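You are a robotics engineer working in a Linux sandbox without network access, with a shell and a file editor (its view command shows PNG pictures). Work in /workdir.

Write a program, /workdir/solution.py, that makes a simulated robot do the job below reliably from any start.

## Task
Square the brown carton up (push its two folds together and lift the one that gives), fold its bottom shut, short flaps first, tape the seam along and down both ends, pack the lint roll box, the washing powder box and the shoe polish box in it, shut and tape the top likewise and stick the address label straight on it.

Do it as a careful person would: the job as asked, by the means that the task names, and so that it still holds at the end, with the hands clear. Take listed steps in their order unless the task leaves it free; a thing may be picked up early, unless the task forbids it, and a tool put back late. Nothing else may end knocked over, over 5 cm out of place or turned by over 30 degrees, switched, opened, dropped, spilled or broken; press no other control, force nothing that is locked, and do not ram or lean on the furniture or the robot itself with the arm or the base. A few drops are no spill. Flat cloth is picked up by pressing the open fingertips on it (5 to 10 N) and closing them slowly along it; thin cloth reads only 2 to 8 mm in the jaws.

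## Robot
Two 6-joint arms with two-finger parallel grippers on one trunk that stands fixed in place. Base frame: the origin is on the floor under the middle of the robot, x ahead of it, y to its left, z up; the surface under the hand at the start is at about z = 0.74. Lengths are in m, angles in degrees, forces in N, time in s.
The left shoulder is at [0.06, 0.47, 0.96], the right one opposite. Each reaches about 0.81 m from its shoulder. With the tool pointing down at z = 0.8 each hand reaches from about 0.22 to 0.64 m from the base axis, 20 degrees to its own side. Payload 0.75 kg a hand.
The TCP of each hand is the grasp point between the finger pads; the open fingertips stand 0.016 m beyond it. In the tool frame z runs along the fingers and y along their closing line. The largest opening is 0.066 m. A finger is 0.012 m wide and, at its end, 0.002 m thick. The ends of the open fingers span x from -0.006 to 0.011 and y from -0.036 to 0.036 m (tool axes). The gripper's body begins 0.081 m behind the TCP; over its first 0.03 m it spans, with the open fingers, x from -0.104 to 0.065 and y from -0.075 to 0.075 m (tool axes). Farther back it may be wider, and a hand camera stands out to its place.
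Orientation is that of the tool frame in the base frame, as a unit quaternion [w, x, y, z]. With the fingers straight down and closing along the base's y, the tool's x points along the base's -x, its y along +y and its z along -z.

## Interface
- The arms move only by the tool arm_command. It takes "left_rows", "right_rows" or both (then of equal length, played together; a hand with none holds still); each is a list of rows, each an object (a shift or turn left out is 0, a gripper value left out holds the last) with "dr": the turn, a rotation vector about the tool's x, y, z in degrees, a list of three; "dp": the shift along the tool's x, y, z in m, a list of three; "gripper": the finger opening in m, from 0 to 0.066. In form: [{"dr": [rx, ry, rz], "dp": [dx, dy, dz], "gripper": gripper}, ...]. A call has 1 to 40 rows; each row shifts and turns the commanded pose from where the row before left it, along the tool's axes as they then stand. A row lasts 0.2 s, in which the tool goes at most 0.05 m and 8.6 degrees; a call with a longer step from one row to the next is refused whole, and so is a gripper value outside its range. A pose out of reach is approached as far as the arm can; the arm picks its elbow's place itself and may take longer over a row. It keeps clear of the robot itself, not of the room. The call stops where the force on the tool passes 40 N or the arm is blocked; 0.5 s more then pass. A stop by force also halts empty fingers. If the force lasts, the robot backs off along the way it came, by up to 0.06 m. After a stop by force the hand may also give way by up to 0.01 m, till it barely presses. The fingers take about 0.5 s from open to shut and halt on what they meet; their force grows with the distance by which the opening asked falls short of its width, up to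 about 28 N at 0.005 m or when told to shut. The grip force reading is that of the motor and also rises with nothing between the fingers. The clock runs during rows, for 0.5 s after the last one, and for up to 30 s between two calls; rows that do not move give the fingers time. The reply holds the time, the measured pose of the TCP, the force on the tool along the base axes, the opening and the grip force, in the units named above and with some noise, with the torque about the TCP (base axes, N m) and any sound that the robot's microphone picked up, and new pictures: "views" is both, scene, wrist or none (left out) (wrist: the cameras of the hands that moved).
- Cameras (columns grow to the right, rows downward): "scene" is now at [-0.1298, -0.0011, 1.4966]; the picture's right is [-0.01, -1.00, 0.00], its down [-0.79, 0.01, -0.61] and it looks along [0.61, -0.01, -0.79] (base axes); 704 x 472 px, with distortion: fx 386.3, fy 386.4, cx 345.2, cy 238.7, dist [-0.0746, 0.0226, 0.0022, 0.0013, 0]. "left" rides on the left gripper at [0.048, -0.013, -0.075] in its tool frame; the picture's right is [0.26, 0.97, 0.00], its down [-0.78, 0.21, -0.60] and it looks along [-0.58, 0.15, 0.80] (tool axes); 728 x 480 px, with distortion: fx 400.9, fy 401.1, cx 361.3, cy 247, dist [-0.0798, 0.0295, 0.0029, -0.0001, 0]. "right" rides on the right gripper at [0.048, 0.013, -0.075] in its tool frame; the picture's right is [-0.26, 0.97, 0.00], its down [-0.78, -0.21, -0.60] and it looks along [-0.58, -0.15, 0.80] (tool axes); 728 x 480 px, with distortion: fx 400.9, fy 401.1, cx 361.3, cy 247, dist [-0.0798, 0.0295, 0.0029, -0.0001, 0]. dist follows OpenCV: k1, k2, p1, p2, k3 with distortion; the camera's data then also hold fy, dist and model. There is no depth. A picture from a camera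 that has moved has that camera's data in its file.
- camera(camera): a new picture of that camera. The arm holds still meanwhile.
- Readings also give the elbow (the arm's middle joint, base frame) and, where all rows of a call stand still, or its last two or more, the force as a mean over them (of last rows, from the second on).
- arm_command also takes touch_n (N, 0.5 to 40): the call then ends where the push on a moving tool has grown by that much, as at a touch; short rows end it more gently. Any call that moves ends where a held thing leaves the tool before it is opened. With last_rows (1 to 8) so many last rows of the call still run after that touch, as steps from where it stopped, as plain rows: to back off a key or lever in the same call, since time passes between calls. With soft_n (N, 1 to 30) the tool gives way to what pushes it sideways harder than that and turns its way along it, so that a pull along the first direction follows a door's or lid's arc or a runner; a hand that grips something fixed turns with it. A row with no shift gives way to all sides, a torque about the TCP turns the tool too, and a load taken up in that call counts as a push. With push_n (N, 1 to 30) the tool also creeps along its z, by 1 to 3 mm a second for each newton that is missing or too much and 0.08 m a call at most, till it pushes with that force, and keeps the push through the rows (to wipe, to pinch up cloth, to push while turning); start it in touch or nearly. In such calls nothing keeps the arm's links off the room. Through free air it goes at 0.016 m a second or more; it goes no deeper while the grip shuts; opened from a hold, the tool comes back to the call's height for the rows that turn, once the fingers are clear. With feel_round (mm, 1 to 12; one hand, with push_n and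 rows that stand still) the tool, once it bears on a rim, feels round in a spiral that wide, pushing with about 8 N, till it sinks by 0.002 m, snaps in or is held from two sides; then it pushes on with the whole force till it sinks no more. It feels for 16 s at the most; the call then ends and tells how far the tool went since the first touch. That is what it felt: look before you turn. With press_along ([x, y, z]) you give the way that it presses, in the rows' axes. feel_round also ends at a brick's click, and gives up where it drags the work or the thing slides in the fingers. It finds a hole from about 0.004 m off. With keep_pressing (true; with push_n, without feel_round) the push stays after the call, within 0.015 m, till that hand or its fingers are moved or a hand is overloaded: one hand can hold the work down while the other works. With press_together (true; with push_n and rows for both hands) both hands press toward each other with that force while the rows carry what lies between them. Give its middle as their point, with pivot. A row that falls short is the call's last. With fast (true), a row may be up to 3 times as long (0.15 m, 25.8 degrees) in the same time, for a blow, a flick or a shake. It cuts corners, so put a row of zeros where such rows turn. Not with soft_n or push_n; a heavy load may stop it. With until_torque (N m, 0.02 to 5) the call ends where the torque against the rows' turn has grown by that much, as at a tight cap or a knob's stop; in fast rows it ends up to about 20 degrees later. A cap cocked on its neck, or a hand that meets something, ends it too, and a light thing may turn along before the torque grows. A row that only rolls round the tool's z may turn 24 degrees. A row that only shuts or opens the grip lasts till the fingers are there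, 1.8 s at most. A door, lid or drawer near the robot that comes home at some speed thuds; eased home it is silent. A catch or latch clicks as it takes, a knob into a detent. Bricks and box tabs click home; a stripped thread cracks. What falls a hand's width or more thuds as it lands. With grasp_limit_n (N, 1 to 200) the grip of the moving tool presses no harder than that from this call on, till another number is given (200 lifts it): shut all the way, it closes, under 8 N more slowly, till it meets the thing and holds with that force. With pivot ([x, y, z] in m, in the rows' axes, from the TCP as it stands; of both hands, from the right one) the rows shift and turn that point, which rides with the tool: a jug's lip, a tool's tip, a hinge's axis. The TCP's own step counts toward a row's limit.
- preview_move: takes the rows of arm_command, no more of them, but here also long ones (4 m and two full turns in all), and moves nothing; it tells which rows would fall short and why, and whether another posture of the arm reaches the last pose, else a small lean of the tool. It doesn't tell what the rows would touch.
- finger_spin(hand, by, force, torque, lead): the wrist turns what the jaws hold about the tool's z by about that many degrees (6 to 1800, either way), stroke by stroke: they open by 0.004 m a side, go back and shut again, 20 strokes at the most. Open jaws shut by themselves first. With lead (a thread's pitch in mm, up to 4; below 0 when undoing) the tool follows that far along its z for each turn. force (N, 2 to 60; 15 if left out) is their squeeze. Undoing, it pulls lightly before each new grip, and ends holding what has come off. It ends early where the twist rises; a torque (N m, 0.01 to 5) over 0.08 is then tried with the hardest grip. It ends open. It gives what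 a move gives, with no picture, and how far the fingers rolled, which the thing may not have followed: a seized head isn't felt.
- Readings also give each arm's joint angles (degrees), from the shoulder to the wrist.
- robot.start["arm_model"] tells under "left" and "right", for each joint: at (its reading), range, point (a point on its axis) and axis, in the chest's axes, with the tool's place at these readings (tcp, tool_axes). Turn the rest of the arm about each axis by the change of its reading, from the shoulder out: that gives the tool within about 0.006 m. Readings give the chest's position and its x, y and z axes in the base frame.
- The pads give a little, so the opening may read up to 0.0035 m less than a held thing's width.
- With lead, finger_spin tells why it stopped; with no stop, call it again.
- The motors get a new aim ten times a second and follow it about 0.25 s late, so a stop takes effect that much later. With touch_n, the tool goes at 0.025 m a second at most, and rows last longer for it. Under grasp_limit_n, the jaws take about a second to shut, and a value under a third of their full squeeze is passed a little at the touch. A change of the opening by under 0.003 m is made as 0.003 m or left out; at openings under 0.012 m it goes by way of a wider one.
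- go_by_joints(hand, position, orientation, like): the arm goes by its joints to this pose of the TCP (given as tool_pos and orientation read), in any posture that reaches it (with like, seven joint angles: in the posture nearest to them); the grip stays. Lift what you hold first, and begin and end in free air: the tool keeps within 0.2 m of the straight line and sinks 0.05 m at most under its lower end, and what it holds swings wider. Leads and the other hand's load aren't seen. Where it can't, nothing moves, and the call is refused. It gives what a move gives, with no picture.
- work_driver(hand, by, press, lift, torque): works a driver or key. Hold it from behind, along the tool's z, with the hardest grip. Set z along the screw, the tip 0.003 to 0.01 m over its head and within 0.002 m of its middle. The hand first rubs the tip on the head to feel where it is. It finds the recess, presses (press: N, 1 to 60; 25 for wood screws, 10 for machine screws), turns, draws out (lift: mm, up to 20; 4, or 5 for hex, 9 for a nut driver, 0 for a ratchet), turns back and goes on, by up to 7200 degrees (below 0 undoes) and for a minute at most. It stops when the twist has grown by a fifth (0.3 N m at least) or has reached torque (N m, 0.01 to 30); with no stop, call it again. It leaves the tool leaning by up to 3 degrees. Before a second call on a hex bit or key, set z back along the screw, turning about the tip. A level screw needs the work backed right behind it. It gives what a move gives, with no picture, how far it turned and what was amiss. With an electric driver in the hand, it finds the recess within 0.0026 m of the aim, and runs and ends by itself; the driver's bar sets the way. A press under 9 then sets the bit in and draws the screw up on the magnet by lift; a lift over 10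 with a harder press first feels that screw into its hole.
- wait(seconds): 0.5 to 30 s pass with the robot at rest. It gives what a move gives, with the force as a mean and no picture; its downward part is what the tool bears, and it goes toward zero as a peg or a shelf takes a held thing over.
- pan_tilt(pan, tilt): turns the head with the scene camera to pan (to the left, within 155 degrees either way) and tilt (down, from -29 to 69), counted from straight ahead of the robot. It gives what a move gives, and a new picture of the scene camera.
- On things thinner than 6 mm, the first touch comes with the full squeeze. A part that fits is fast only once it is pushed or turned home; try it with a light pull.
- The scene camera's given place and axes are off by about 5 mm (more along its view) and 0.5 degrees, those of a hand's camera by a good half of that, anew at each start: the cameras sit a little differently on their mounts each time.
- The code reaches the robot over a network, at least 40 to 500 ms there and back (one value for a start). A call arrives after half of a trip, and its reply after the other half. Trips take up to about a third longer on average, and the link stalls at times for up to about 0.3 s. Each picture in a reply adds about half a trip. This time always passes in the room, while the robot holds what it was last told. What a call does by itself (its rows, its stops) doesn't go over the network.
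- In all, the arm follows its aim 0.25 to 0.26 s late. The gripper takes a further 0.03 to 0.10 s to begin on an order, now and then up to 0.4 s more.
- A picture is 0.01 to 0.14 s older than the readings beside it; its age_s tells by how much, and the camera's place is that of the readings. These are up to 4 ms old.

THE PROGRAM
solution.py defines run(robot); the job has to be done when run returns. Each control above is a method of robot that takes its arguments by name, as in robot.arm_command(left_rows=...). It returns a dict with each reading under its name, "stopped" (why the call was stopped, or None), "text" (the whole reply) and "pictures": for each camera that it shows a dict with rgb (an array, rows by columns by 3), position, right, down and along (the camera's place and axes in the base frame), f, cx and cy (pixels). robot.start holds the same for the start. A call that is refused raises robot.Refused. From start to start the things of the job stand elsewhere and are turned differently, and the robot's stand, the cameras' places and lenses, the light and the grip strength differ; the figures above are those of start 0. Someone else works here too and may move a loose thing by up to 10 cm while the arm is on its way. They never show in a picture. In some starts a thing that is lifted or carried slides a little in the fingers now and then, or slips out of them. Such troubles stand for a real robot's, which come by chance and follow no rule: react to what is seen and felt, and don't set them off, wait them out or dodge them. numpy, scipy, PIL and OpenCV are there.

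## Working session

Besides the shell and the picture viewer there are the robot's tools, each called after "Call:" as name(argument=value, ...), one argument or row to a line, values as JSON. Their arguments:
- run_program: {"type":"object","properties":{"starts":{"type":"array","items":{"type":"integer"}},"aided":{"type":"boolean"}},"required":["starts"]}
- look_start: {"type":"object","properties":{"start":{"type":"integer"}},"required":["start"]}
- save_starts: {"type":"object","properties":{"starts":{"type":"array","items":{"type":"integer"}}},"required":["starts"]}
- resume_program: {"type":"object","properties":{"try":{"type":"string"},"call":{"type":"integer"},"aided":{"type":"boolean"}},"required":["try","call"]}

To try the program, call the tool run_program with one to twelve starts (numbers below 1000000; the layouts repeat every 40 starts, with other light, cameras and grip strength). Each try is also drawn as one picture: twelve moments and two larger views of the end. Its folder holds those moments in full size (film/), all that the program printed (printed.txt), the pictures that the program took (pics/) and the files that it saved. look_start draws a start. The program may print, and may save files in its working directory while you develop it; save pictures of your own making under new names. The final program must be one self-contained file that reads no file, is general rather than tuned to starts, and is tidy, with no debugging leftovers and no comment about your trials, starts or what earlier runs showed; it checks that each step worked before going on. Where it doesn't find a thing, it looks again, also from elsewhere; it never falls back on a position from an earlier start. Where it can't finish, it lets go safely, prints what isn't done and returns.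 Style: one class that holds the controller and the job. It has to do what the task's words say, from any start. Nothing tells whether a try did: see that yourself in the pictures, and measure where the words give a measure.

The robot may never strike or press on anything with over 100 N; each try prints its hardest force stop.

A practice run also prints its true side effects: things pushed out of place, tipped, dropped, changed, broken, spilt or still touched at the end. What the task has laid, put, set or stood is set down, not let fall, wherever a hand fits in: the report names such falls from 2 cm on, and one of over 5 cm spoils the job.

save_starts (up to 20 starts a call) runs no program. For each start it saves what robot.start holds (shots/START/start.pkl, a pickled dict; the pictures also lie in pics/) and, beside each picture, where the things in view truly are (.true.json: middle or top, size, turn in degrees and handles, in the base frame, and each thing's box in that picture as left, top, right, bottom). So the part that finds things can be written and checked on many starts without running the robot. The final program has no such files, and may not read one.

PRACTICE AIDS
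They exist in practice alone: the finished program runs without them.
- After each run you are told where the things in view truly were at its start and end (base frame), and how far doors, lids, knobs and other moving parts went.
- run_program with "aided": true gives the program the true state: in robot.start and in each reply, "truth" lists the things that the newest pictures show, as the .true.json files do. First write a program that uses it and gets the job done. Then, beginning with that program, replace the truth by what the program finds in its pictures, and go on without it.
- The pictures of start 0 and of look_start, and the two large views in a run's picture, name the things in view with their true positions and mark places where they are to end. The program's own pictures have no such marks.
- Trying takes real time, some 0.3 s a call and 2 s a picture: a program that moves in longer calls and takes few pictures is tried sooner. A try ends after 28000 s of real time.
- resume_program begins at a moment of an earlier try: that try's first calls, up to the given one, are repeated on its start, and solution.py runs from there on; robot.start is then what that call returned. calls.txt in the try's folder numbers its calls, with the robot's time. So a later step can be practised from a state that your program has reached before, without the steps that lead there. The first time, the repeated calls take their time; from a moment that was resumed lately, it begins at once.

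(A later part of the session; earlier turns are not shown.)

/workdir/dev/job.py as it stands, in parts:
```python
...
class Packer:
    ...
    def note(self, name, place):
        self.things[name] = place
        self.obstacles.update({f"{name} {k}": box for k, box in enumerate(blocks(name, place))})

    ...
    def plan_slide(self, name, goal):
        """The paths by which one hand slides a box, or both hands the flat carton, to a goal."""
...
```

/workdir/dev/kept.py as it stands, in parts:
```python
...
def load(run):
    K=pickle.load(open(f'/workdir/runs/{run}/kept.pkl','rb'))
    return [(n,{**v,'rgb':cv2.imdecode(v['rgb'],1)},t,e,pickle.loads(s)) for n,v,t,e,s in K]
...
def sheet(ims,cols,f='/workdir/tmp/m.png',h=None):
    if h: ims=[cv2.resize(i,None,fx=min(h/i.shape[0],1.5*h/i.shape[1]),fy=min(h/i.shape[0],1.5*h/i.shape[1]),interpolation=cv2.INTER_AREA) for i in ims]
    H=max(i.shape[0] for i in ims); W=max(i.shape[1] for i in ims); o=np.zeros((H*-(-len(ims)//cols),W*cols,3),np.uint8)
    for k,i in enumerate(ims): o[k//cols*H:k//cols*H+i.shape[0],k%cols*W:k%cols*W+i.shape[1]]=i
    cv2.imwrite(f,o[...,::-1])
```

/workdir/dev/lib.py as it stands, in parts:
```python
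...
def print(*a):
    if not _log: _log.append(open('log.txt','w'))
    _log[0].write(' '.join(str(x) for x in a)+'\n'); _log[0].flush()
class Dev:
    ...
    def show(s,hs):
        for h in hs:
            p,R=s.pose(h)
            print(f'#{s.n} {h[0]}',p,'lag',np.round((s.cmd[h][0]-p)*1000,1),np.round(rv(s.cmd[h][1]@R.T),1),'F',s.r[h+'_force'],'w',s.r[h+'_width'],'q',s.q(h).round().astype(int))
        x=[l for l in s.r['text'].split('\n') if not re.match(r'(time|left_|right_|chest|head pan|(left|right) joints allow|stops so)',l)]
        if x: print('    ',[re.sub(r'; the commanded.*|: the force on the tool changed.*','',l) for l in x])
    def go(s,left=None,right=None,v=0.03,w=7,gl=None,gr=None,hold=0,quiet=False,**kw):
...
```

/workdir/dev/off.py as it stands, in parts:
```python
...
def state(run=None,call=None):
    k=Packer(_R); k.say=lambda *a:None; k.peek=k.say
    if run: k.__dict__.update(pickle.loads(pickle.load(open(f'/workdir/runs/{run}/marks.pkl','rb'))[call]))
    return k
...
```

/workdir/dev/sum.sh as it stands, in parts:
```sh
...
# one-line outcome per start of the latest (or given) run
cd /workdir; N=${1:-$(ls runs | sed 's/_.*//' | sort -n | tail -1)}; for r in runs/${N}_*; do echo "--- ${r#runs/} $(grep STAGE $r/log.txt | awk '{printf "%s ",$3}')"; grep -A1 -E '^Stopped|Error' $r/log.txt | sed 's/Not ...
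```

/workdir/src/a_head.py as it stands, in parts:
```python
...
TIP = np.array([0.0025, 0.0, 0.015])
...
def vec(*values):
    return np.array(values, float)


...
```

```bash
cd /workdir && ls -la runs/152_start42 runs/152_start72 | head -30; du -sh runs; cat src/g_square.py
```

```text
runs/152_start42:
total 24516
drwxr-xr-x   2 agent agent     4096 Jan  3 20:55 .
drwxr-xr-x 185 agent agent     4096 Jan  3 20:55 ..
-rw-r--r--   1 agent agent     6140 Jan  1  1970 calls.txt
-rw-r--r--   1 agent agent  1325149 Jan  1  1970 film.png
-rw-r--r--   1 agent agent 23662231 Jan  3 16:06 kept.pkl
-rw-r--r--   1 agent agent    54599 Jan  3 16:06 lags.pkl
-rw-r--r--   1 agent agent     3607 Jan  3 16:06 log.txt
-rw-r--r--   1 agent agent    30851 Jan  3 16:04 marks.pkl
-rw-r--r--   1 agent agent        0 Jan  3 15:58 printed.txt
-rw-r--r--   1 agent agent      132 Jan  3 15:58 solution.py

runs/152_start72:
total 1892
drwxr-xr-x   2 agent agent    4096 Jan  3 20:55 .
drwxr-xr-x 185 agent agent    4096 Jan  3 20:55 ..
-rw-r--r--   1 agent agent   16600 Jan  1  1970 calls.txt
-rw-r--r--   1 agent agent 1354627 Jan  1  1970 film.png
-rw-r--r--   1 agent agent  161281 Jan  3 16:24 lags.pkl
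-rw-r--r--   1 agent agent   14108 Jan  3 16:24 log.txt
-rw-r--r--   1 agent agent  365624 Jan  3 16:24 marks.pkl
-rw-r--r--   1 agent agent       0 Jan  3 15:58 printed.txt
-rw-r--r--   1 agent agent     132 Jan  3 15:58 solution.py
1.4G	runs

    # Squaring the carton up

    def shutting_place(self):
        room = [clearance(self.blocks_of("gun", "label"), [on_table(place, (2 * LONG, 2 * SHORT, 0.1)),
                                                           on_table(place, (0.36, 0.07, 0.1))]) for place in SHUTTING]
        return SHUTTING[np.minimum(room, 0.035).argmax()]

    def at_folds(self, place, gap=0.0, lift=0.0, angle=0.0, push=0.0):
        """Waypoints with a fingertip at each fold of the carton, which opens by an angle round its flat place."""
        along, fold = heading(place[2]), 0.15 * (Z * sin(angle) + heading(place[2]) * (1 - cos(angle)))
        middle = vec(*place[:2], TABLE + lift) - along * 0.085 * (angle / 90)**2
        thrust = push * unit(FLAT[0] * along - fold)
        return {hand: at(middle - SIDE[hand] * along * (FLAT[0] / 2 + gap) + rise,
                         frame(SIDE[hand] * along * sin(lean) - Z * cos(lean), y=along), FOLD_TIP[hand], SIDE[hand] * thrust)
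                for hand, lean, rise in (("left", 10 + 0.35 * angle, (0.002 + 0.0001 * angle) * Z), ("right", 6, fold + 0.008 * Z))}

    def opening_paths(self, place):
        return self.each_hand([self.at_folds(place, 0.01, 0.07)] + [self.at_folds(place, 0.01, 0.01, angle) for angle in (0, 30, 60, 90)])

    def squaring_zones(self, place):
        """The parts of the table that are needed to bring the flat carton to a place, square it there and stand it up."""
        shutting = self.shutting_place()
        return ([blocks("flat", via)[0] for via in np.linspace(self.things["flat"], place, 5)[1:]]
                + [on_table(place, (0.45, 0.06, 0.1)), on_table((STANDING + shutting) / 2, (0.26, 0.2, 0.1))])

    def squaring_place(self, bother):
        """The place to square the carton at: clear of the gun, the feeder and most boxes, and worth the bother of sliding it."""
        start, fixed, choices = self.things["flat"], self.blocks_of("gun", "label"), []
        least = min(0.008, clearance(fixed, blocks("flat", start)))
        grid = itertools.product(np.arange(0.34, 0.43, 0.02), np.arange(-0.18, 0.03, 0.015), range(78, 126, 6))
        for place in [start, *np.array(list(grid))]:
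            zones = self.squaring_zones(place)
            if place[0] > 0.332 and footprint(zones[3])[:, 0].min() > 0.19 and clearance(fixed, zones[3:]) > 0:
                in_the_way = sum(clearance(self.blocks_of(name), zones) < 0.002 for name in GOODS)
                choices.append((in_the_way + max(0, 2 - clearance(fixed, zones[3:]) / 0.01) + abs(place[2] - 100) / 100
                                + max(0, least - clearance(fixed, zones)) / 0.003 + abs(place[1] + 0.08) * 3
                                + bother * (place is not start), tuple(place)))
        for _, place in sorted(choices):
            if (all(self.workable(hand, path, ignore=["flat", *GOODS], opening=FOLD_OPENING[hand])
                    for hand, path in self.opening_paths(place).items())
                    and self.workable("right", self.standing_path(vec(*(place - 0.04 * heading(place[2])), 80)))):
                return vec(*place)
        raise Failed("there is no room to square the carton")

    def make_room(self):
        """Clears the boxes away and slides the flat carton to where it can be squared."""
        for bother in (0.4, 0.8, 1.5, 3, 9):
            place, shutting = self.squaring_place(bother), self.shutting_place()
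            self.clear(self.squaring_zones(place) + [on_table(place, (0.1, 0.07, 0.1), (0.22, 0)),
                                                     on_table(shutting, (0.26, 0.19, 0.1)), on_table(shutting, (0.38, 0.08, 0.1))])
            if np.all(np.abs(place - self.things["flat"]) < (0.008, 0.008, 3)):
                return
            self.slide("flat", place)
        raise Failed("the flat carton doesn't get to a free place")

    def open_up(self, push):
        """Pushes the folds together and lifts the right one; false if the carton stays flat.

        Only a push on the upper layer opens it, so the right hand's inner finger rests on top as a depth gauge."""
        before = self.things["flat"]
        for hand, path in self.opening_paths(before).items():
            self.approach(hand, path, FOLD_OPENING[hand])
        if not self.refine("flat", "scene", *HANDS) or np.linalg.norm(self.things["flat"][:2] - before[:2]) > 0.012:
            return False
        place = self.things["flat"]
        self.move({hand: [low] for hand, low in self.at_folds(place, 0.008, 0.01).items()})
        self.settle(*HANDS, within=0.0015)
        self.move({hand: [loaded(low, -2 * Z)] for hand, low in self.at_folds(place, 0.008, -0.004).items()}, step=0.005, hold=2)
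        lifts = {hand: self.pose(hand)[0][2] - low[0][2] for hand, low in self.at_folds(place).items()}
        lifts["left"] += 0.002
        log("lifts", lifts)

        def fold(stages, down=0.0, step=0.005):
            self.move({hand: [loaded(self.at_folds(place, 0, lifts[hand], *stage)[hand], -down * Z * (hand == "right"))
                              for stage in stages] for hand in HANDS}, step=step, hold=1)

        fold([(0, 3)], 2)
        fold([(0, push)], 2)
        fold([(6, push), (12, push), (20, 12), (30, 7)])
        view, tube = self.look(), place + heading(place[2]) * 0.066
        opened, flat = (fit([view], tube_model, (*tube, angle), (0.01, 0.01, 3, 3), "card")[1] for angle in (31, 4))
        span = np.linalg.norm(self.point("left", FOLD_TIP["left"]) - self.point("right", FOLD_TIP["right"]))
        log("span", span, opened, flat); self.say()
        if opened < flat:
            fold([(2, 6)])
            self.move({hand: [self.at_folds(place, 0.012, lift)[hand] for lift in (0.005, 0.08)] for hand in HANDS})
            return False
        fold([(angle, 4) for angle in range(40, 91, 10)], step=0.008)
        self.things["tube"] = vec(*(place - heading(place[2]) * 0.01), 90)
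        return True

    def tube_stayed(self, within, search=False):
        """Measures the opened carton on its side; false if it isn't seen within that distance of where it was."""
        before = self.things["tube"]
        place, quality = fit_card(self.look(), tube_model, before, (0.02, 0.02, 8, 15), search)
        log("tube", place, quality); self.say()
        stayed = quality > 0.17 and np.all(np.abs(place - before)[:3] < vec(1, 1, 500) * within)
        if stayed:
            self.things["tube"] = place
        self.obstacles["carton"] = on_table(self.things["tube"], (0.24, 0.25, 0.157))
        return stayed

    def overbend(self, angle):
        """Presses on the opened carton and carries its top past square and back, so that the creases stay square."""
        tube = self.things["tube"]
        along = heading(tube[2])
        axes = frame(along * sin(6) - Z * cos(6), y=along)

        def top(lean, force, inward=0.018):
            return at(vec(*tube[:2], TABLE + 0.005) + along * (inward - 0.097) + 0.152 * (Z * sin(lean) - along * cos(lean)),
                      axes, force=force)

        self.go("right", top(tube[3], -2 * Z, 0), top(tube[3], -8 * Z, 0), step=0.006, angle=3)
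        self.go("right", top(tube[3], -8 * Z), grip=0.004, hold=2)
        self.go("left", shifted(self.aim["left"], 0.01 * along + 0.01 * Z), shifted(self.aim["left"], 0.03 * along + 0.1 * Z),
                shifted(self.aim["left"], 0.14 * along + 0.16 * Z))
        self.go("right", *(top(lean, along - 13 * Z) for lean in np.linspace(tube[3], angle, 6)), step=0.008, hold=1)
        self.go("right", *(top(lean, NONE) for lean in np.linspace(angle, 95, 5)), shifted(top(95, NONE), 0.05 * Z), step=0.008)

    def square_up(self):
        for push in (18, 18, 22, 22, 25):
            self.make_room()
            if self.open_up(push):
                break
            self.rest(*HANDS)
            self.locate("flat", *GOODS)
        else:
            raise Failed("the carton stays flat")
        self.forget("flat")
        self.tube_stayed(0.04)
        self.overbend(128)
        self.rest(*HANDS)
        if not self.tube_stayed(0.2, search=True) or abs(self.things["tube"][3] - 90) > 18:
            raise Failed("the carton doesn't stay square")

    def standing_path(self, tube):
        """The right hand's waypoints that lift the carton by its upper bottom flap and stand it on its top flaps."""
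        along, ahead = heading(tube[2]), heading(tube[2] - 90)
        first = vec(*tube[:2], TABLE + 0.003) + 0.153 * (Z * sin(tube[3]) - along * cos(tube[3])) - 0.104 * ahead
        last = vec(*STANDING[:2], 0) + SHORT * heading(STANDING[2] - 100)

        def hold(point, yaw, pitch):
            return at(point, turn(Z, yaw - 90) @ turn(Y, pitch) @ frame(X, x=-Y), NONE)

        path = [hold(first - 0.07 * ahead + 0.03 * Z, tube[2], 35), hold(first, tube[2], 35)]
        for share, pitch, z in ((0.06, 50, 0.23), (0.23, 70, 0.28), (0.5, 88, 0.285), (0.9, 100, 0.26), (1, 98, 0.236),
                                (1, 92, 0.229), (1, 85, 0.285)):
            point = first + (last - first) * share
            path.append(hold(vec(*point[:2], TABLE + z), tube[2] + (STANDING[2] - tube[2]) * share, pitch))
        return path

    def stand_up(self):
        for _ in range(4):
            self.approach("right", self.standing_path(self.things["tube"]), OPEN)
            if self.tube_stayed(0.015):
                path = self.standing_path(self.things["tube"])
                self.pinch("right", path[:2])
                if self.width("right") > 0.001 and self.go("right", *path[2:-1], step=0.012, angle=4, hold=1):
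                    self.set_grip("right", 0.05)
                    self.go("right", path[-1])
                    break
                self.let_go("right", away=0.03 * Z - 0.05 * self.aim["right"][1][:, 2])
            self.rest("right")
            if not self.tube_stayed(0.2, search=True):
                break
        self.stand(STANDING, 0)
        self.carton[3] = -12
        self.find_carton()
```

```bash
cd /workdir && for s in 42 49; do echo "=== $s"; cut -c1-210 runs/152_start$s/log.txt; done
```

```text
=== 42
err gun -0,-2,-0 labe -2,-3,-1 flat -6,-0,-0 lint -2,-1,1 wash -1,-1,-1 shoe -2,-2,3
== mark 86 STAGE1 t=126
refine shoe polish box [  0.539  -0.246 125.7  ] [-0.001 -0.004 -3.917] 0.5471218474496489
refine shoe polish box [  0.546  -0.238 135.311] [0.008 0.008 9.61 ] 0.03196360406633535
refine shoe polish box [  0.571  -0.176 123.058] [-0.005  0.002  0.472] 0.3285852141578073
slid shoe polish box [  0.576  -0.178 122.587] [  0.587  -0.217 122.587]
refine shoe polish box [  0.583  -0.208 123.999] [-0.003  0.008  1.413] 0.339090787274859
refine flat [ 0.347 -0.115 98.207] [ 0.006 -0.001 -2.435] 0.2463119168306498
slid flat [  0.341  -0.113 100.642] [ 0.36  -0.105 78.   ]
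refine flat [ 0.359 -0.107 81.254] [ 0.    -0.     0.072] 0.22687912363893764
slid flat [ 0.359 -0.107 81.182] [ 0.36  -0.105 78.   ]
refine washing powder box [  0.547  -0.063 178.131] [-0.002 -0.001 -0.078] 0.5230390756826208
carried washing powder box [  0.65   -0.28  227.495]
refine washing powder box [  0.654  -0.275 230.867] [0.004 0.005 3.372] 0.3063157020380294
refine flat [ 0.358 -0.104 74.899] [-0.004  0.002 -0.895] 0.22053786916749182
lifts {'left': np.float64(-0.0009196793381325303), 'right': np.float64(-0.004842151307862919)}
span 0.3558205817129023 0.2812705861923454 0.09629811479351201
#202 T carton:[0.38, -0.042, 0.745] y-104 t2 lw=33
tube [ 0.365 -0.119 76.372 89.271] 0.26401517835380134
#204 T carton:[0.359, -0.117, 0.754] y-104 t6 lw=94
tube [ 0.314 -0.112 76.575 81.951] 0.19420300324339373
#214 T carton:[0.356, -0.12, 0.742] y-103 t0 lw=34
== mark 214 STAGE2 t=354
tube [ 0.297 -0.108 76.449 81.834] 0.22268323101203297
#219 T carton:[0.356, -0.12, 0.742] y-103 t0 lw=34
tube [ 0.314 -0.113 76.624 82.025] 0.20191327210784427
#224 T carton:[0.356, -0.12, 0.742] y-103 t0 lw=34
tube [ 0.297 -0.109 76.515 81.857] 0.2385955663357888
#228 T carton:[0.356, -0.12, 0.742] y-103 t0 lw=34
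tube [ 0.314 -0.113 76.624 82.025] 0.20310369162271955
#233 T carton:[0.356, -0.12, 0.742] y-103 t0 lw=34
tube [ 0.296 -0.108 76.341 81.706] 0.22589863316736672
#237 T carton:[0.356, -0.12, 0.742] y-103 t0 lw=34
tube [ 0.307 -0.111 76.59  81.923] 0.20437150120526343
#242 T carton:[0.356, -0.12, 0.742] y-103 t0 lw=34
tube [ 0.298 -0.108 76.157 81.492] 0.2265844457327632
#247 T carton:[0.356, -0.12, 0.742] y-103 t0 lw=34
pinch 0.0
tube [ 0.314 -0.113 76.633 82.046] 0.21103916607931036
#260 T carton:[0.356, -0.12, 0.742] y-103 t0 lw=34
carton [ 0.288 -0.235 76.754 -2.25   0.     0.     0.     0.   ] 0.12382032870819362
#261 T carton:[0.356, -0.12, 0.742] y-103 t0 lw=34
carton [ 0.288 -0.235 76.657 -2.123  0.     0.     0.     0.   ] 0.12119390894904293
#262 T carton:[0.356, -0.12, 0.742] y-103 t0 lw=34
carton [ 0.288 -0.234 77.001 -1.659  0.     0.     0.     0.   ] 0.10687995522571278
#263 T carton:[0.356, -0.12, 0.742] y-103 t0 lw=34
carton [  0.3    -0.234  93.929 -19.588   0.      0.      0.      0.   ] 0.11331871475123219
#264 T carton:[0.356, -0.12, 0.742] y-103 t0 lw=34
carton [  0.389  -0.118 103.384 -24.91    0.      0.      0.      0.   ] 0.09639681721108659
#267 T carton:[0.356, -0.12, 0.742] y-103 t0 lw=34
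                                                         ~~~~~~~~^^^^^^^^^^^^^^^^^^^^^^^^^^^^^^^
  File "/workdir/dev/job.py", line 428, in coverage
    shades = {"colour": sample(view["colour"], project(view, points))}
                        ~~~~~~^^^^^^^^^^^^^^^^^^^^^^^^^^^^^^^^^^^^^^^
  File "/workdir/dev/job.py", line 368, in sample
    flat = np.asarray(pixels, np.float32).reshape(len(pixels), -1, 2)
ValueError: cannot reshape array of size 0 into shape (0,newaxis,2)

=== 49
err gun 9,2,1 labe 3,3,1 flat 4,-1,2 lint 4,4,1 wash 3,3,0 shoe 5,3,-1
== mark 86 STAGE1 t=151
refine shoe polish box [  0.522  -0.128 118.338] [ 0.004  0.01  -6.136] 0.011949617401810608
refine shoe polish box [  0.519  -0.134 128.355] [0.002 0.004 3.881] 0.015774661946661633
refine flat [ 0.296 -0.016 70.065] [ 0.002 -0.     0.958] 0.2145021623964468
slid flat [ 0.295 -0.016 69.107] [ 0.34 -0.06 96.  ]
refine flat [ 0.311 -0.062 80.467] [ 0.001 -0.     0.122] 0.20061115359439646
slid flat [ 0.31  -0.062 80.345] [ 0.34 -0.06 96.  ]
refine flat [ 0.311 -0.061 80.44 ] [ 0.001 -0.001  0.057] 0.19987765652734016
slid flat [ 0.31  -0.061 80.383] [ 0.34 -0.06 96.  ]
refine flat [ 0.325 -0.059 85.76 ] [ 0.001 -0.    -0.004] 0.21181512486502177
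slid flat [ 0.324 -0.058 85.763] [ 0.34 -0.06 96.  ]
refine flat [ 0.324 -0.063 86.216] [0.001 0.    0.105] 0.21530166970124612
slid flat [ 0.324 -0.064 86.111] [ 0.34 -0.06 96.  ]
Stopped: the flat carton doesn't get to a free place. Not done: square the carton up, stand it up, fold the bottom, tape the bottom, turn it over, pack the boxes, fold the top, tape the top, stick the label on
make_room < square_up < work
== mark 194 FAILED t=393
```

```bash
cd /workdir && for s in 50 54; do echo "=== $s"; cut -c1-200 runs/152_start$s/log.txt | sed 's/np.float64//g; s/; the commanded.*//' | sed -E 's/([0-9]\.[0-9]{3})[0-9]+/\1/g'; done; ls -la runs/152*/kept.pkl
```

```text
=== 50
err gun 3,1,-0 labe 0,-0,-1 flat 1,-1,2 lint 1,2,0 wash 1,-1,-2 shoe 1,1,-2
== mark 86 STAGE1 t=148
refine washing powder box [  0.557  -0.219 180.351] [ 0.004 -0.     2.633] 0.609
carried washing powder box [ 0.575 -0.26  50.529]
refine washing powder box [ 0.581 -0.262 49.518] [ 0.006 -0.002 -1.01 ] 0.547
refine lint roll box [  0.52    0.055 164.404] [0.009 0.003 0.063] 0.098
refine lint roll box [  0.52    0.055 163.879] [ 0.009  0.003 -0.462] 0.100
refine lint roll box [  0.443   0.079 163.956] [-0.004 -0.001  0.932] 0.533
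carried lint roll box [  0.635   0.14  159.104]
refine lint roll box [  0.638   0.139 160.073] [ 0.003 -0.001  0.969] 0.549
refine flat [ 0.31  -0.146 78.279] [0.    0.    0.031] 0.183
slid flat [ 0.309 -0.146 78.248] [ 0.34  -0.045 84.   ]
refine flat [ 0.323 -0.058 77.843] [ 0.    -0.     0.012] 0.204
slid flat [ 0.323 -0.057 77.831] [ 0.34  -0.075 96.   ]
refine flat [ 0.314 -0.073 79.077] [ 0.001 -0.     0.127] 0.197
slid flat [ 0.313 -0.073 78.951] [ 0.34  -0.075 96.   ]
refine flat [ 0.331 -0.071 88.425] [0.001 0.    0.14 ] 0.197
slid flat [ 0.33  -0.072 88.286] [ 0.34  -0.075 96.   ]
refine flat [ 0.337 -0.079 97.061] [ 0.001 -0.003  0.19 ] 0.200
lifts {'left': (-0.003), 'right': (-0.000)}
span 0.334 0.134 0.204
#228 T carton:[0.329, -0.024, 0.742] y-81 t0 lw=2
refine flat [ 0.344 -0.098 97.116] [ 0.006 -0.001 -2.239] 0.237
slid flat [ 0.338 -0.097 99.355] [ 0.34  -0.075 96.   ]
refine flat [ 0.334 -0.065 89.523] [-0.004 -0.    -1.528] 0.194
lifts {'left': (-0.001), 'right': (-0.005)}
span 0.358 0.270 0.163
#274 T carton:[0.342, -0.004, 0.748] y-91 t3 lw=33
tube [ 0.364 -0.088 89.798 87.615] 0.082
#276 T carton:[0.339, -0.087, 0.742] y-90 t0 lw=26
tube [ 0.273 -0.117 89.266 98.694] 0.167
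#286 T carton:[0.339, -0.087, 0.742] y-90 t0 lw=26
Stopped: the carton doesn't stay square. Not done: square the carton up, stand it up, fold the bottom, tape the bottom, turn it over, pack the boxes, fold the top, tape the top, stick the label on
square_up < work
== mark 286 FAILED t=565
=== 54
err gun 1,8,-0 labe -6,2,0 flat -6,5,1 lint -6,5,-1 wash -6,5,-1 shoe -4,5,3
== mark 86 STAGE1 t=127
refine shoe polish box [  0.526  -0.309 109.902] [ 0.006 -0.006 -3.168] 0.578
carried shoe polish box [ 0.53 -0.32 47.39]
refine shoe polish box [ 0.531 -0.321 47.736] [ 0.001 -0.001  0.346] 0.538
refine washing powder box [ 0.513 -0.095 89.591] [-0.009 -0.008  0.408] 0.352
#120 r [ 0.525 -0.098  0.779] e[-11  -1 -20] F[-1  0  5] w0.066 q[ 31  50  67  28  50 -74] stopped in row 2 (right hand): the force on the tool passed its limit at 40 N (the readings are from after th
refine washing powder box [ 0.512 -0.095 90.391] [-0.     0.001  0.8  ] 0.351
refine washing powder box [ 0.511 -0.095 90.982] [-0.001 -0.001  0.591] 0.371
#135 r [ 0.525 -0.098  0.78 ] e[-13  -1 -20] F[1 1 4] w0.066 q[ 31  50  67  28  51 -76] stopped in row 2 (right hand): the force on the tool passed its limit at 42 N (the readings are from after the s
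refine washing powder box [ 0.521 -0.094 95.406] [0.009 0.001 4.425] 0.280
refine washing powder box [ 0.521 -0.095 92.525] [ 0.    -0.001 -2.882] 0.350
#151 r [ 0.535 -0.096  0.78 ] e[-13  -2 -21] F[-2 -2  4] w0.066 q[ 31  52  62  28  54 -77] stopped in row 2 (right hand): the force on the tool passed its limit at 42 N (the readings are from after th
refine washing powder box [ 0.525 -0.093 97.888] [0.004 0.002 5.363] 0.244
refine washing powder box [ 0.525 -0.093 95.335] [-0.    -0.    -2.553] 0.355
#170 r [ 0.539 -0.094  0.78 ] e[-13  -2 -20] F[-2 -2  3] w0.066 q[ 30  54  59  28  56 -79] stopped in row 2 (right hand): the force on the tool passed its limit at 43 N (the readings are from after th
refine washing powder box [ 0.524 -0.093 93.31 ] [-0.001  0.001 -2.025] 0.194
refine washing powder box [ 0.544 -0.091 95.967] [ 0.005 -0.008  3.18 ] 0.581
carried washing powder box [ 0.605 -0.14  21.837]
refine washing powder box [ 0.604 -0.137 22.055] [-0.001  0.003  0.219] 0.462
refine flat [ 0.348 -0.115 90.584] [-0.001 -0.001  0.083] 0.209
lifts {'left': (-0.003), 'right': (-0.000)}
span 0.336 0.055 0.212
#211 T carton:[0.348, -0.077, 0.742] y-85 t0 lw=2
refine flat [ 0.353 -0.148 93.574] [ 0.005 -0.002 -2.067] 0.258
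slid flat [ 0.349 -0.146 95.641] [ 0.36  -0.105 96.   ]
refine flat [ 0.356 -0.108 97.417] [-0.    -0.001  0.345] 0.233
lifts {'left': (-0.003), 'right': (-0.001)}
span 0.369 0.185 0.221
#258 T carton:[0.355, -0.039, 0.765] y-82 t12 lw=2
refine flat [ 0.357 -0.105 98.205] [-0.    -0.001  0.052] 0.233
lifts {'left': (-0.002), 'right': (-0.006)}
span 0.357 0.246 0.167
#282 T carton:[0.356, -0.045, 0.746] y-82 t2 lw=32
tube [ 0.368 -0.124 93.527 89.36 ] 0.262
#284 T carton:[0.364, -0.122, 0.754] y-82 t6 lw=95
tube [  0.333  -0.278  98.544 106.433] 0.142
#294 T carton:[0.363, -0.123, 0.742] y-82 t0 lw=36
Stopped: the carton doesn't stay square. Not done: square the carton up, stand it up, fold the bottom, tape the bottom, turn it over, pack the boxes, fold the top, tape the top, stick the label on
square_up < work
== mark 294 FAILED t=488
-rw-r--r-- 1 agent agent 23662231 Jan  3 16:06 runs/152_start42/kept.pkl
-rw-r--r-- 1 agent agent 14996488 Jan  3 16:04 runs/152_start49/kept.pkl
-rw-r--r-- 1 agent agent 21216698 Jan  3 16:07 runs/152_start50/kept.pkl
-rw-r--r-- 1 agent agent 33395826 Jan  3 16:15 runs/152_start51/kept.pkl
-rw-r--r-- 1 agent agent 22964215 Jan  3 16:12 runs/152_start52/kept.pkl
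-rw-r--r-- 1 agent agent 33612945 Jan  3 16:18 runs/152_start53/kept.pkl
-rw-r--r-- 1 agent agent 22676836 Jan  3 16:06 runs/152_start54/kept.pkl
```

```bash
cd /workdir/dev && cat > f1.py <<'E'
from off import *
for run,starts in (('152_start49',[((0.295,-0.016,69.1),(0.34,-0.06,96)),((0.31,-0.062,80.3),(0.34,-0.06,96)),((0.324,-0.058,85.8),(0.34,-0.06,96))]),
   ('152_start50',[((0.309,-0.146,78.2),(0.34,-0.045,84)),((0.323,-0.057,77.8),(0.34,-0.075,96)),((0.313,-0.073,79),(0.34,-0.075,96)),((0.338,-0.097,99.4),(0.34,-0.075,96))])):
    k=state(run,86)
    for s,g in starts:
        k.note('flat',vec(*s)); P=k.plan_slide('flat',vec(*g))
        print(run,s,[(h,(p[1][0]+p[1][1]@TIP).round(3),'z',p[1][1][:,2].round(2),'y',p[1][1][:,1].round(2)) for h,p in P.items()])
E
python f1.py; sed -n '/^def hand_spheres/,/^def /p;/^def sloping/,/^def /p;/^def slanting/,/^def /p;/^def at(/,/^def between/p' ../src/a_head.py
```

```text
152_start49 (0.295, -0.016, 69.1) [('left', array([0.331, 0.077, 0.753]), 'z', array([ 0.05, -0.07, -1.  ]), 'y', array([ 0.82,  0.57, -0.  ])), ('right', array([ 0.259, -0.109,  0.753]), 'z', array([ 0.04,  0.08, -1.  ]), 'y', array([-0.88,  0.48,  0.  ]))]
152_start49 (0.31, -0.062, 80.3) [('left', array([0.327, 0.037, 0.753]), 'z', array([ 0.05, -0.07, -1.  ]), 'y', array([0.85, 0.52, 0.  ])), ('right', array([ 0.293, -0.161,  0.753]), 'z', array([ 0.05,  0.07, -1.  ]), 'y', array([-0.8,  0.6,  0. ]))]
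152_start49 (0.324, -0.058, 85.8) [('left', array([0.331, 0.042, 0.753]), 'z', array([ 0.05, -0.07, -1.  ]), 'y', array([ 0.84,  0.54, -0.  ])), ('right', array([ 0.317, -0.158,  0.753]), 'z', array([ 0.06,  0.07, -1.  ]), 'y', array([-0.77,  0.63,  0.  ]))]
152_start50 (0.309, -0.146, 78.2) [('left', array([ 0.329, -0.048,  0.753]), 'z', array([ 0.04, -0.08, -1.  ]), 'y', array([0.89, 0.46, 0.  ])), ('right', array([ 0.289, -0.244,  0.753]), 'z', array([ 0.06,  0.06, -1.  ]), 'y', array([-0.7 ,  0.71, -0.  ]))]
152_start50 (0.323, -0.057, 77.8) [('left', array([0.344, 0.041, 0.753]), 'z', array([ 0.05, -0.07, -1.  ]), 'y', array([0.83, 0.55, 0.  ])), ('right', array([ 0.302, -0.155,  0.753]), 'z', array([ 0.05,  0.07, -1.  ]), 'y', array([-0.79,  0.61,  0.  ]))]
152_start50 (0.313, -0.073, 79) [('left', array([0.332, 0.025, 0.753]), 'z', array([ 0.05, -0.07, -1.  ]), 'y', array([0.85, 0.52, 0.  ])), ('right', array([ 0.294, -0.171,  0.753]), 'z', array([ 0.05,  0.07, -1.  ]), 'y', array([-0.79,  0.62, -0.  ]))]
152_start50 (0.338, -0.097, 99.4) [('left', array([0.322, 0.002, 0.753]), 'z', array([ 0.04, -0.08, -1.  ]), 'y', array([0.87, 0.49, 0.  ])), ('right', array([ 0.354, -0.196,  0.753]), 'z', array([ 0.06,  0.06, -1.  ]), 'y', array([-0.68,  0.73, -0.  ]))]
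def sloping(way, pitch):
    """Tool axes that point along a level way and down by the pitch, with the hand's camera beneath."""
    return frame(way * cos(pitch) - Z * sin(pitch), x=-way * sin(pitch) - Z * cos(pitch))


def slanting(way, cone, spin=90):
def slanting(way, cone, spin=90):
    """Tool axes that slant across the closing line toward a wall, from above or by the cone angle from the side."""
    return turn(way, cone * np.sign(way[1])) @ sloping(way, 42) @ turn(Z, spin)


def at(point, axes, tool_point=TIP, force=NONE):
def at(point, axes, tool_point=TIP, force=NONE):
    """The waypoint that brings a point of the tool to a place, where it exerts a force."""
    return point - axes @ tool_point, axes, np.r_[force, np.cross(axes @ tool_point, force)]


def shifted(waypoint, shift):
    """The waypoint moved, without its force."""
    return at(waypoint[0] + shift, waypoint[1], NONE)


def loaded(waypoint, force, tool_point=TIP):
    """The waypoint with a further force."""
    return waypoint[0], waypoint[1], waypoint[2] + at(NONE, waypoint[1], tool_point, force)[2]


def between(a, b, share):
def hand_spheres(opening):
    """The fingers (first ten rows), rail, cameras and wrist as spheres in the tool's axes."""
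    finger = ((0.0025, 0.001, 0.010, 0.005), (0.002, 0.002, -0.004, 0.009), (0, 0.004, -0.02, 0.014),
              (0, 0.006, -0.04, 0.02), (0, 0.008, -0.062, 0.025))
    return np.array([(x, s * (opening / 2 + y), z, r) for x, y, z, r in finger for s in (-1, 1)]
                    + [(x, y, -0.097, 0.017) for x in (-0.012, 0.012) for y in np.linspace(-0.06, 0.06, 5)]
                    + [(0.046, -0.01, -0.094, 0.018), (0.046, 0.01, -0.094, 0.018), (-0.055, 0, -0.12, 0.028),
                       (-0.086, 0, -0.118, 0.028), (0, 0, -0.135, 0.04), (0, 0, -0.17, 0.035), (0, 0, -0.2, 0.04)])


def placed(spheres, pose):
```

View /workdir/runs/152_start49/film.png

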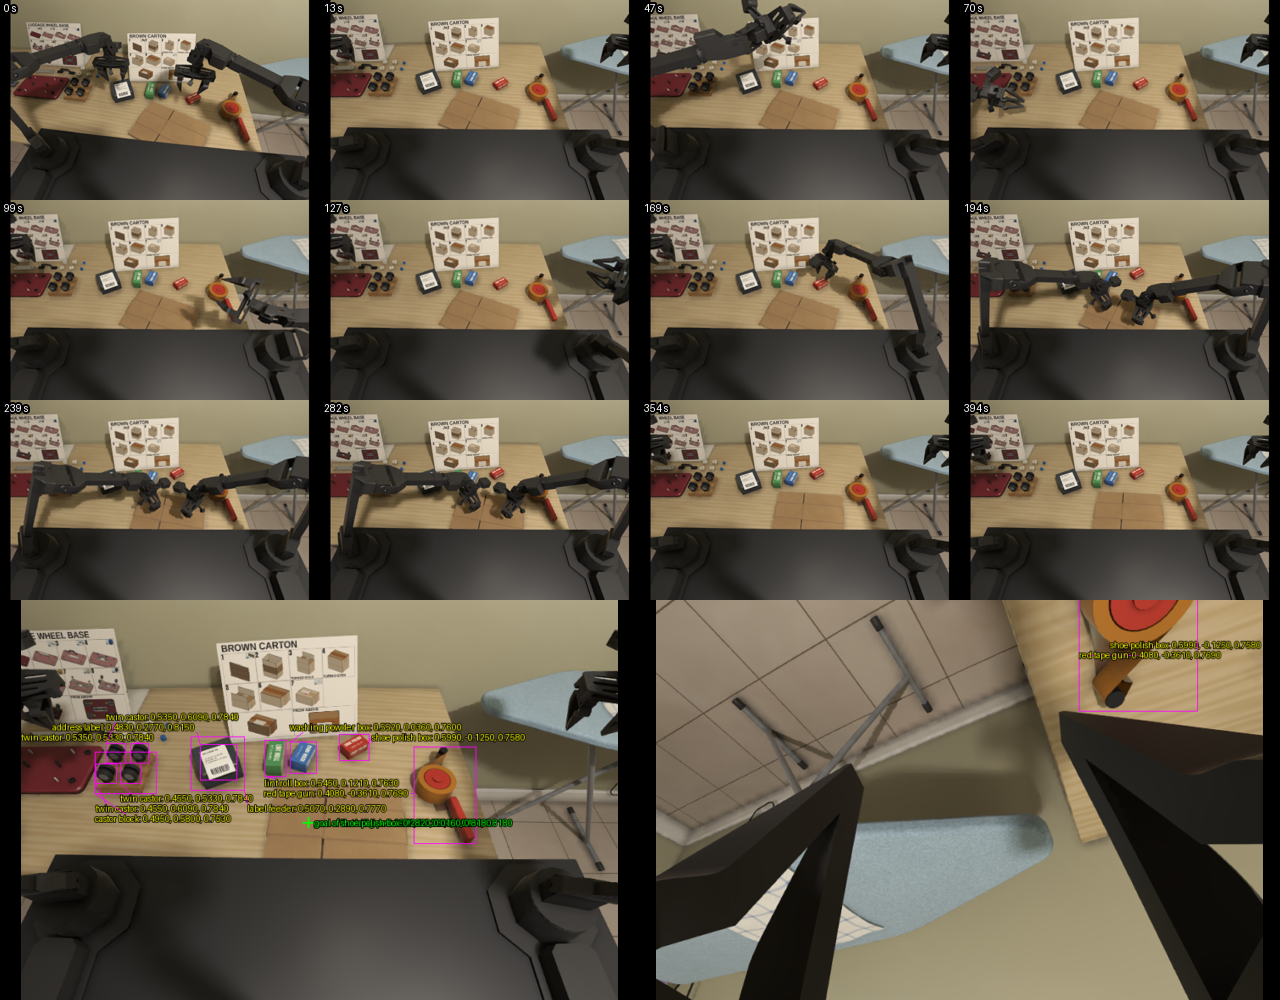

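```bash
cd /workdir && for f in runs/1[1-5]*/log.txt; do grep -A6 "^lifts" $f | grep -E "^lifts|^span| T |^tube" | sed -E 's/np.float64//g; s/([0-9]\.[0-9]{4})[0-9]+/\1/g; s/carton:\[[^]]*\] y-?[0-9]+//; s/[{}()]//g; s/#[0-9]+ T//; s/^tube.*//; s/.left.://; s/.right.://' | tr '\n' ' ' | sed "s/lifts/\n${f:5:12} /g"; done | cut -c1-150
```

```text
sed: -e expression #1, char 22: unknown option to 's'
sed: -e expression #1, char 22: unknown option to 's'
sed: -e expression #1, char 22: unknown option to 's'
sed: -e expression #1, char 22: unknown option to 's'
sed: -e expression #1, char 22: unknown option to 's'
sed: -e expression #1, char 22: unknown option to 's'
sed: -e expression #1, char 22: unknown option to 's'
sed: -e expression #1, char 22: unknown option to 's'
sed: -e expression #1, char 22: unknown option to 's'
sed: -e expression #1, char 22: unknown option to 's'
sed: -e expression #1, char 22: unknown option to 's'
sed: -e expression #1, char 22: unknown option to 's'
sed: -e expression #1, char 22: unknown option to 's'
sed: -e expression #1, char 22: unknown option to 's'
sed: -e expression #1, char 22: unknown option to 's'
sed: -e expression #1, char 22: unknown option to 's'
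sed: -e expression #1, char 22: unknown option to 's'
sed: -e expression #1, char 22: unknown option to 's'
sed: -e expression #1, char 22: unknown option to 's'
sed: -e expression #1, char 22: unknown option to 's'
sed: -e expression #1, char 22: unknown option to 's'
sed: -e expression #1, char 24: unknown option to 's'
sed: -e expression #1, char 24: unknown option to 's'
sed: -e expression #1, char 22: unknown option to 's'
sed: -e expression #1, char 22: unknown option to 's'
sed: -e expression #1, char 22: unknown option to 's'
sed: -e expression #1, char 24: unknown option to 's'
sed: -e expression #1, char 24: unknown option to 's'
sed: -e expression #1, char 22: unknown option to 's'
sed: -e expression #1, char 24: unknown option to 's'
sed: -e expression #1, char 24: unknown option to 's'
sed: -e expression #1, char 24: unknown option to 's'
sed: -e expression #1, char 24: unknown option to 's'
sed: -e expression #1, char 24: unknown option to 's'
sed: -e expression #1, char 24: unknown option to 's'
sed: -e expression #1, char 24: unknown option to 's'
sed: -e expression #1, char 24: unknown option to 's'
sed: -e expression #1, char 22: unknown option to 's'
sed: -e expression #1, char 24: unknown option to 's'
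sed: -e expression #1, char 24: unknown option to 's'
sed: -e expression #1, char 24: unknown option to 's'
sed: -e expression #1, char 24: unknown option to 's'
sed: -e expression #1, char 24: unknown option to 's'
sed: -e expression #1, char 24: unknown option to 's'
sed: -e expression #1, char 24: unknown option to 's'
sed: -e expression #1, char 24: unknown option to 's'
sed: -e expression #1, char 24: unknown option to 's'
sed: -e expression #1, char 24: unknown option to 's'
sed: -e expression #1, char 24: unknown option to 's'
sed: -e expression #1, char 24: unknown option to 's'
sed: -e expression #1, char 24: unknown option to 's'
sed: -e expression #1, char 24: unknown option to 's'
sed: -e expression #1, char 24: unknown option to 's'
sed: -e expression #1, char 22: unknown option to 's'
sed: -e expression #1, char 24: unknown option to 's'
sed: -e expression #1, char 24: unknown option to 's'
sed: -e expression #1, char 24: unknown option to 's'
sed: -e expression #1, char 24: unknown option to 's'
sed: -e expression #1, char 24: unknown option to 's'
sed: -e expression #1, char 24: unknown option to 's'
sed: -e expression #1, char 24: unknown option to 's'
sed: -e expression #1, char 24: unknown option to 's'
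sed: -e expression #1, char 24: unknown option to 's'
sed: -e expression #1, char 24: unknown option to 's'
sed: -e expression #1, char 24: unknown option to 's'
sed: -e expression #1, char 24: unknown option to 's'
sed: -e expression #1, char 24: unknown option to 's'
sed: -e expression #1, char 24: unknown option to 's'
sed: -e expression #1, char 24: unknown option to 's'
sed: -e expression #1, char 24: unknown option to 's'
```

```bash
cd /workdir/dev && cat > f1.py <<'E'
from off import *
ims=[]
for run,cs in (('152_start42',(202,204,214)),('152_start50',(228,274,276)),('152_start54',(211,258,284))):
    K=load(run)
    for c in cs:
        n,v,t,e,s=K[[x[0] for x in K].index(c)]
        im=cv2.resize(v['rgb'][150:310,265:505],None,fx=1.9,fy=1.9,interpolation=cv2.INTER_CUBIC); cv2.putText(im,f'{run} {c}',(3,14),0,.5,(0,255,255)); ims.append(im)
sheet(ims,3)
E
python f1.py
```

```text
(no output)
```

View /workdir/tmp/m.png

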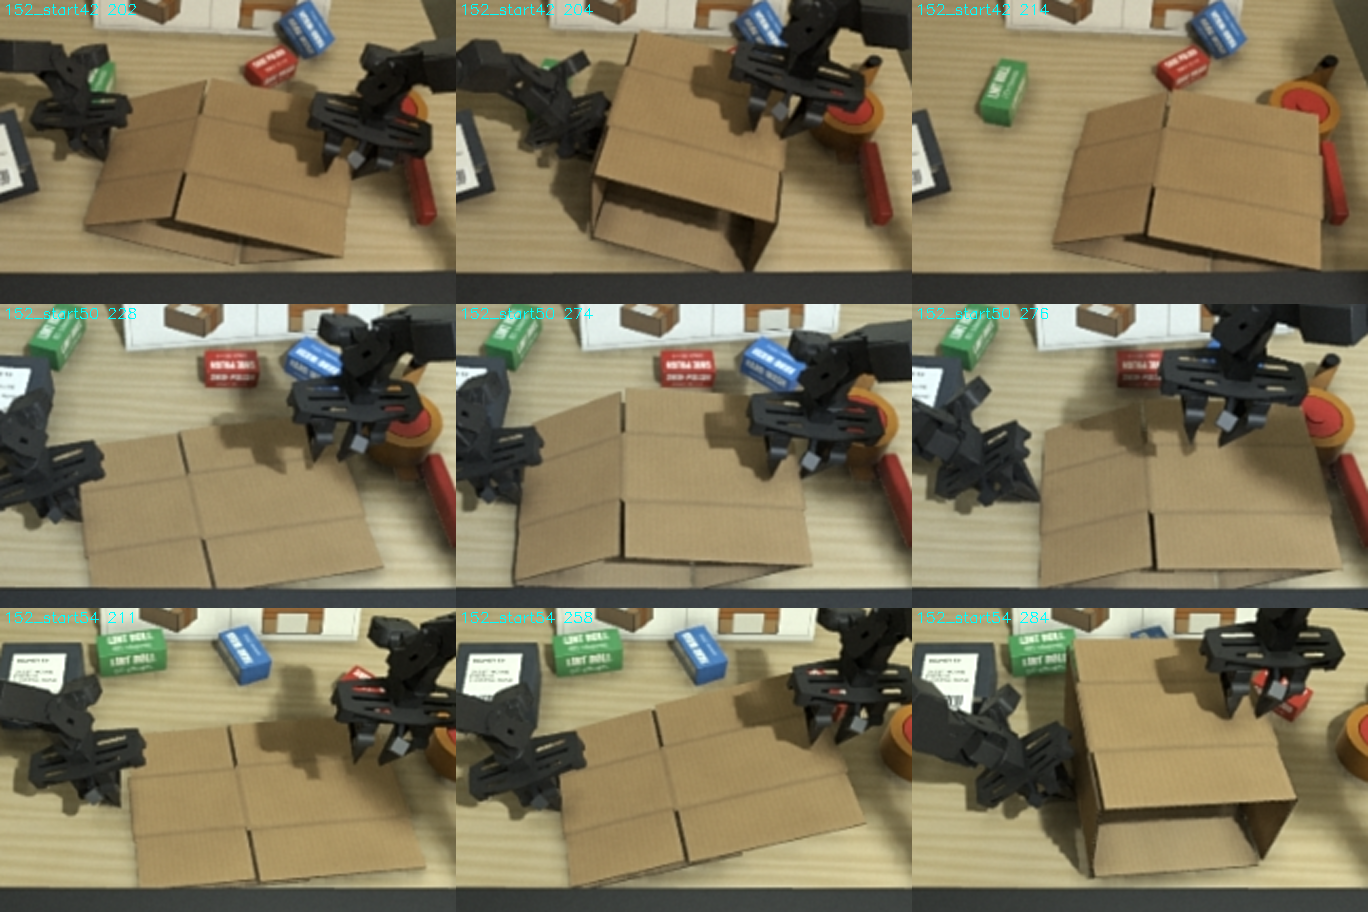

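```bash
cd /workdir && cat > dev/sq.py <<'E'
import re,glob,sys
for f in sorted(glob.glob(f'/workdir/runs/{sys.argv[1]}*/log.txt')):
    s=open(f).read().replace('np.float64','')
    for m in re.finditer(r"lifts \{'left': \((\S+)\), 'right': \((\S+)\)\}.*?span (\S+) (\S+) (\S+)\n[^\n]* t(\d+) lw=(\d+)(\ntube[^\n]*\n[^\n]* t(\d+) lw=(\d+))?",s,re.S):
        g=m.groups(); print(f[14:-8],f'L{float(g[0])*1000:.0f} R{float(g[1])*1000:.1f} span {float(g[2]):.3f} t{g[5]} lw{g[6]}',f'-> t{g[8]} lw{g[9]}' if g[7] else 'FAIL')
E
python dev/sq.py '1[0-5]'; python dev/sq.py '09'
```

```text
130_start0 L1 R-3.3 span 0.357 t2 lw31 -> t5 lw94
130_start24 L-0 R-4.8 span 0.357 t2 lw32 -> t5 lw95
130_start36 L-1 R-4.3 span 0.359 t2 lw31 -> t6 lw96
130_start7 L-2 R-3.7 span 0.359 t2 lw32 -> t5 lw95
132_start0 L-0 R-3.1 span 0.357 t2 lw31 -> t6 lw94
132_start24 L-0 R-5.1 span 0.357 t2 lw32 -> t5 lw95
132_start36 L-1 R-4.6 span 0.359 t2 lw31 -> t6 lw96
132_start7 L1 R-3.9 span 0.357 t1 lw31 -> t5 lw97
133_start41 L-2 R-4.2 span 0.358 t2 lw31 -> t5 lw96
133_start72 L-1 R-4.0 span 0.356 t0 lw30 -> t2 lw92
133_start79 L-1 R-4.6 span 0.358 t2 lw32 -> t5 lw95
134_start42 L-1 R-0.9 span 0.327 t0 lw2 FAIL
134_start42 L-1 R-5.9 span 0.356 t2 lw31 -> t6 lw96
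134_start44 L-0 R-2.4 span 0.353 t1 lw33 -> t2 lw92
134_start7 L-3 R-3.9 span 0.359 t2 lw32 -> t5 lw95
134_start72 L-2 R-4.0 span 0.356 t0 lw32 -> t3 lw92
134_start79 L-0 R-2.9 span 0.356 t1 lw33 -> t4 lw96
142_start41 L-2 R-4.4 span 0.358 t2 lw31 -> t6 lw96
142_start45 L0 R-1.6 span 0.359 t2 lw29 -> t1 lw92
142_start46 L-2 R-4.8 span 0.359 t2 lw32 -> t6 lw96
142_start48 L0 R-4.8 span 0.356 t2 lw32 -> t5 lw97
142_start7 L-3 R-4.3 span 0.359 t2 lw32 -> t6 lw96
142_start72 L-3 R-5.3 span 0.356 t1 lw32 -> t5 lw94
152_start42 L-1 R-4.8 span 0.356 t2 lw33 -> t6 lw94
152_start50 L-3 R-0.9 span 0.335 t0 lw2 FAIL
152_start50 L-2 R-5.4 span 0.359 t3 lw33 -> t0 lw26
152_start51 L0 R-3.8 span 0.357 t2 lw33 -> t6 lw97
152_start52 L-1 R-4.4 span 0.357 t2 lw32 -> t6 lw96
152_start53 L-2 R-4.5 span 0.359 t2 lw32 -> t6 lw96
152_start54 L-4 R-0.5 span 0.336 t0 lw2 FAIL
152_start54 L-4 R-1.6 span 0.369 t12 lw2 FAIL
152_start54 L-2 R-6.2 span 0.357 t2 lw32 -> t6 lw95
152_start72 L-3 R-2.4 span 0.336 t0 lw2 FAIL
152_start72 L-2 R-5.3 span 0.356 t2 lw33 -> t5 lw95
```

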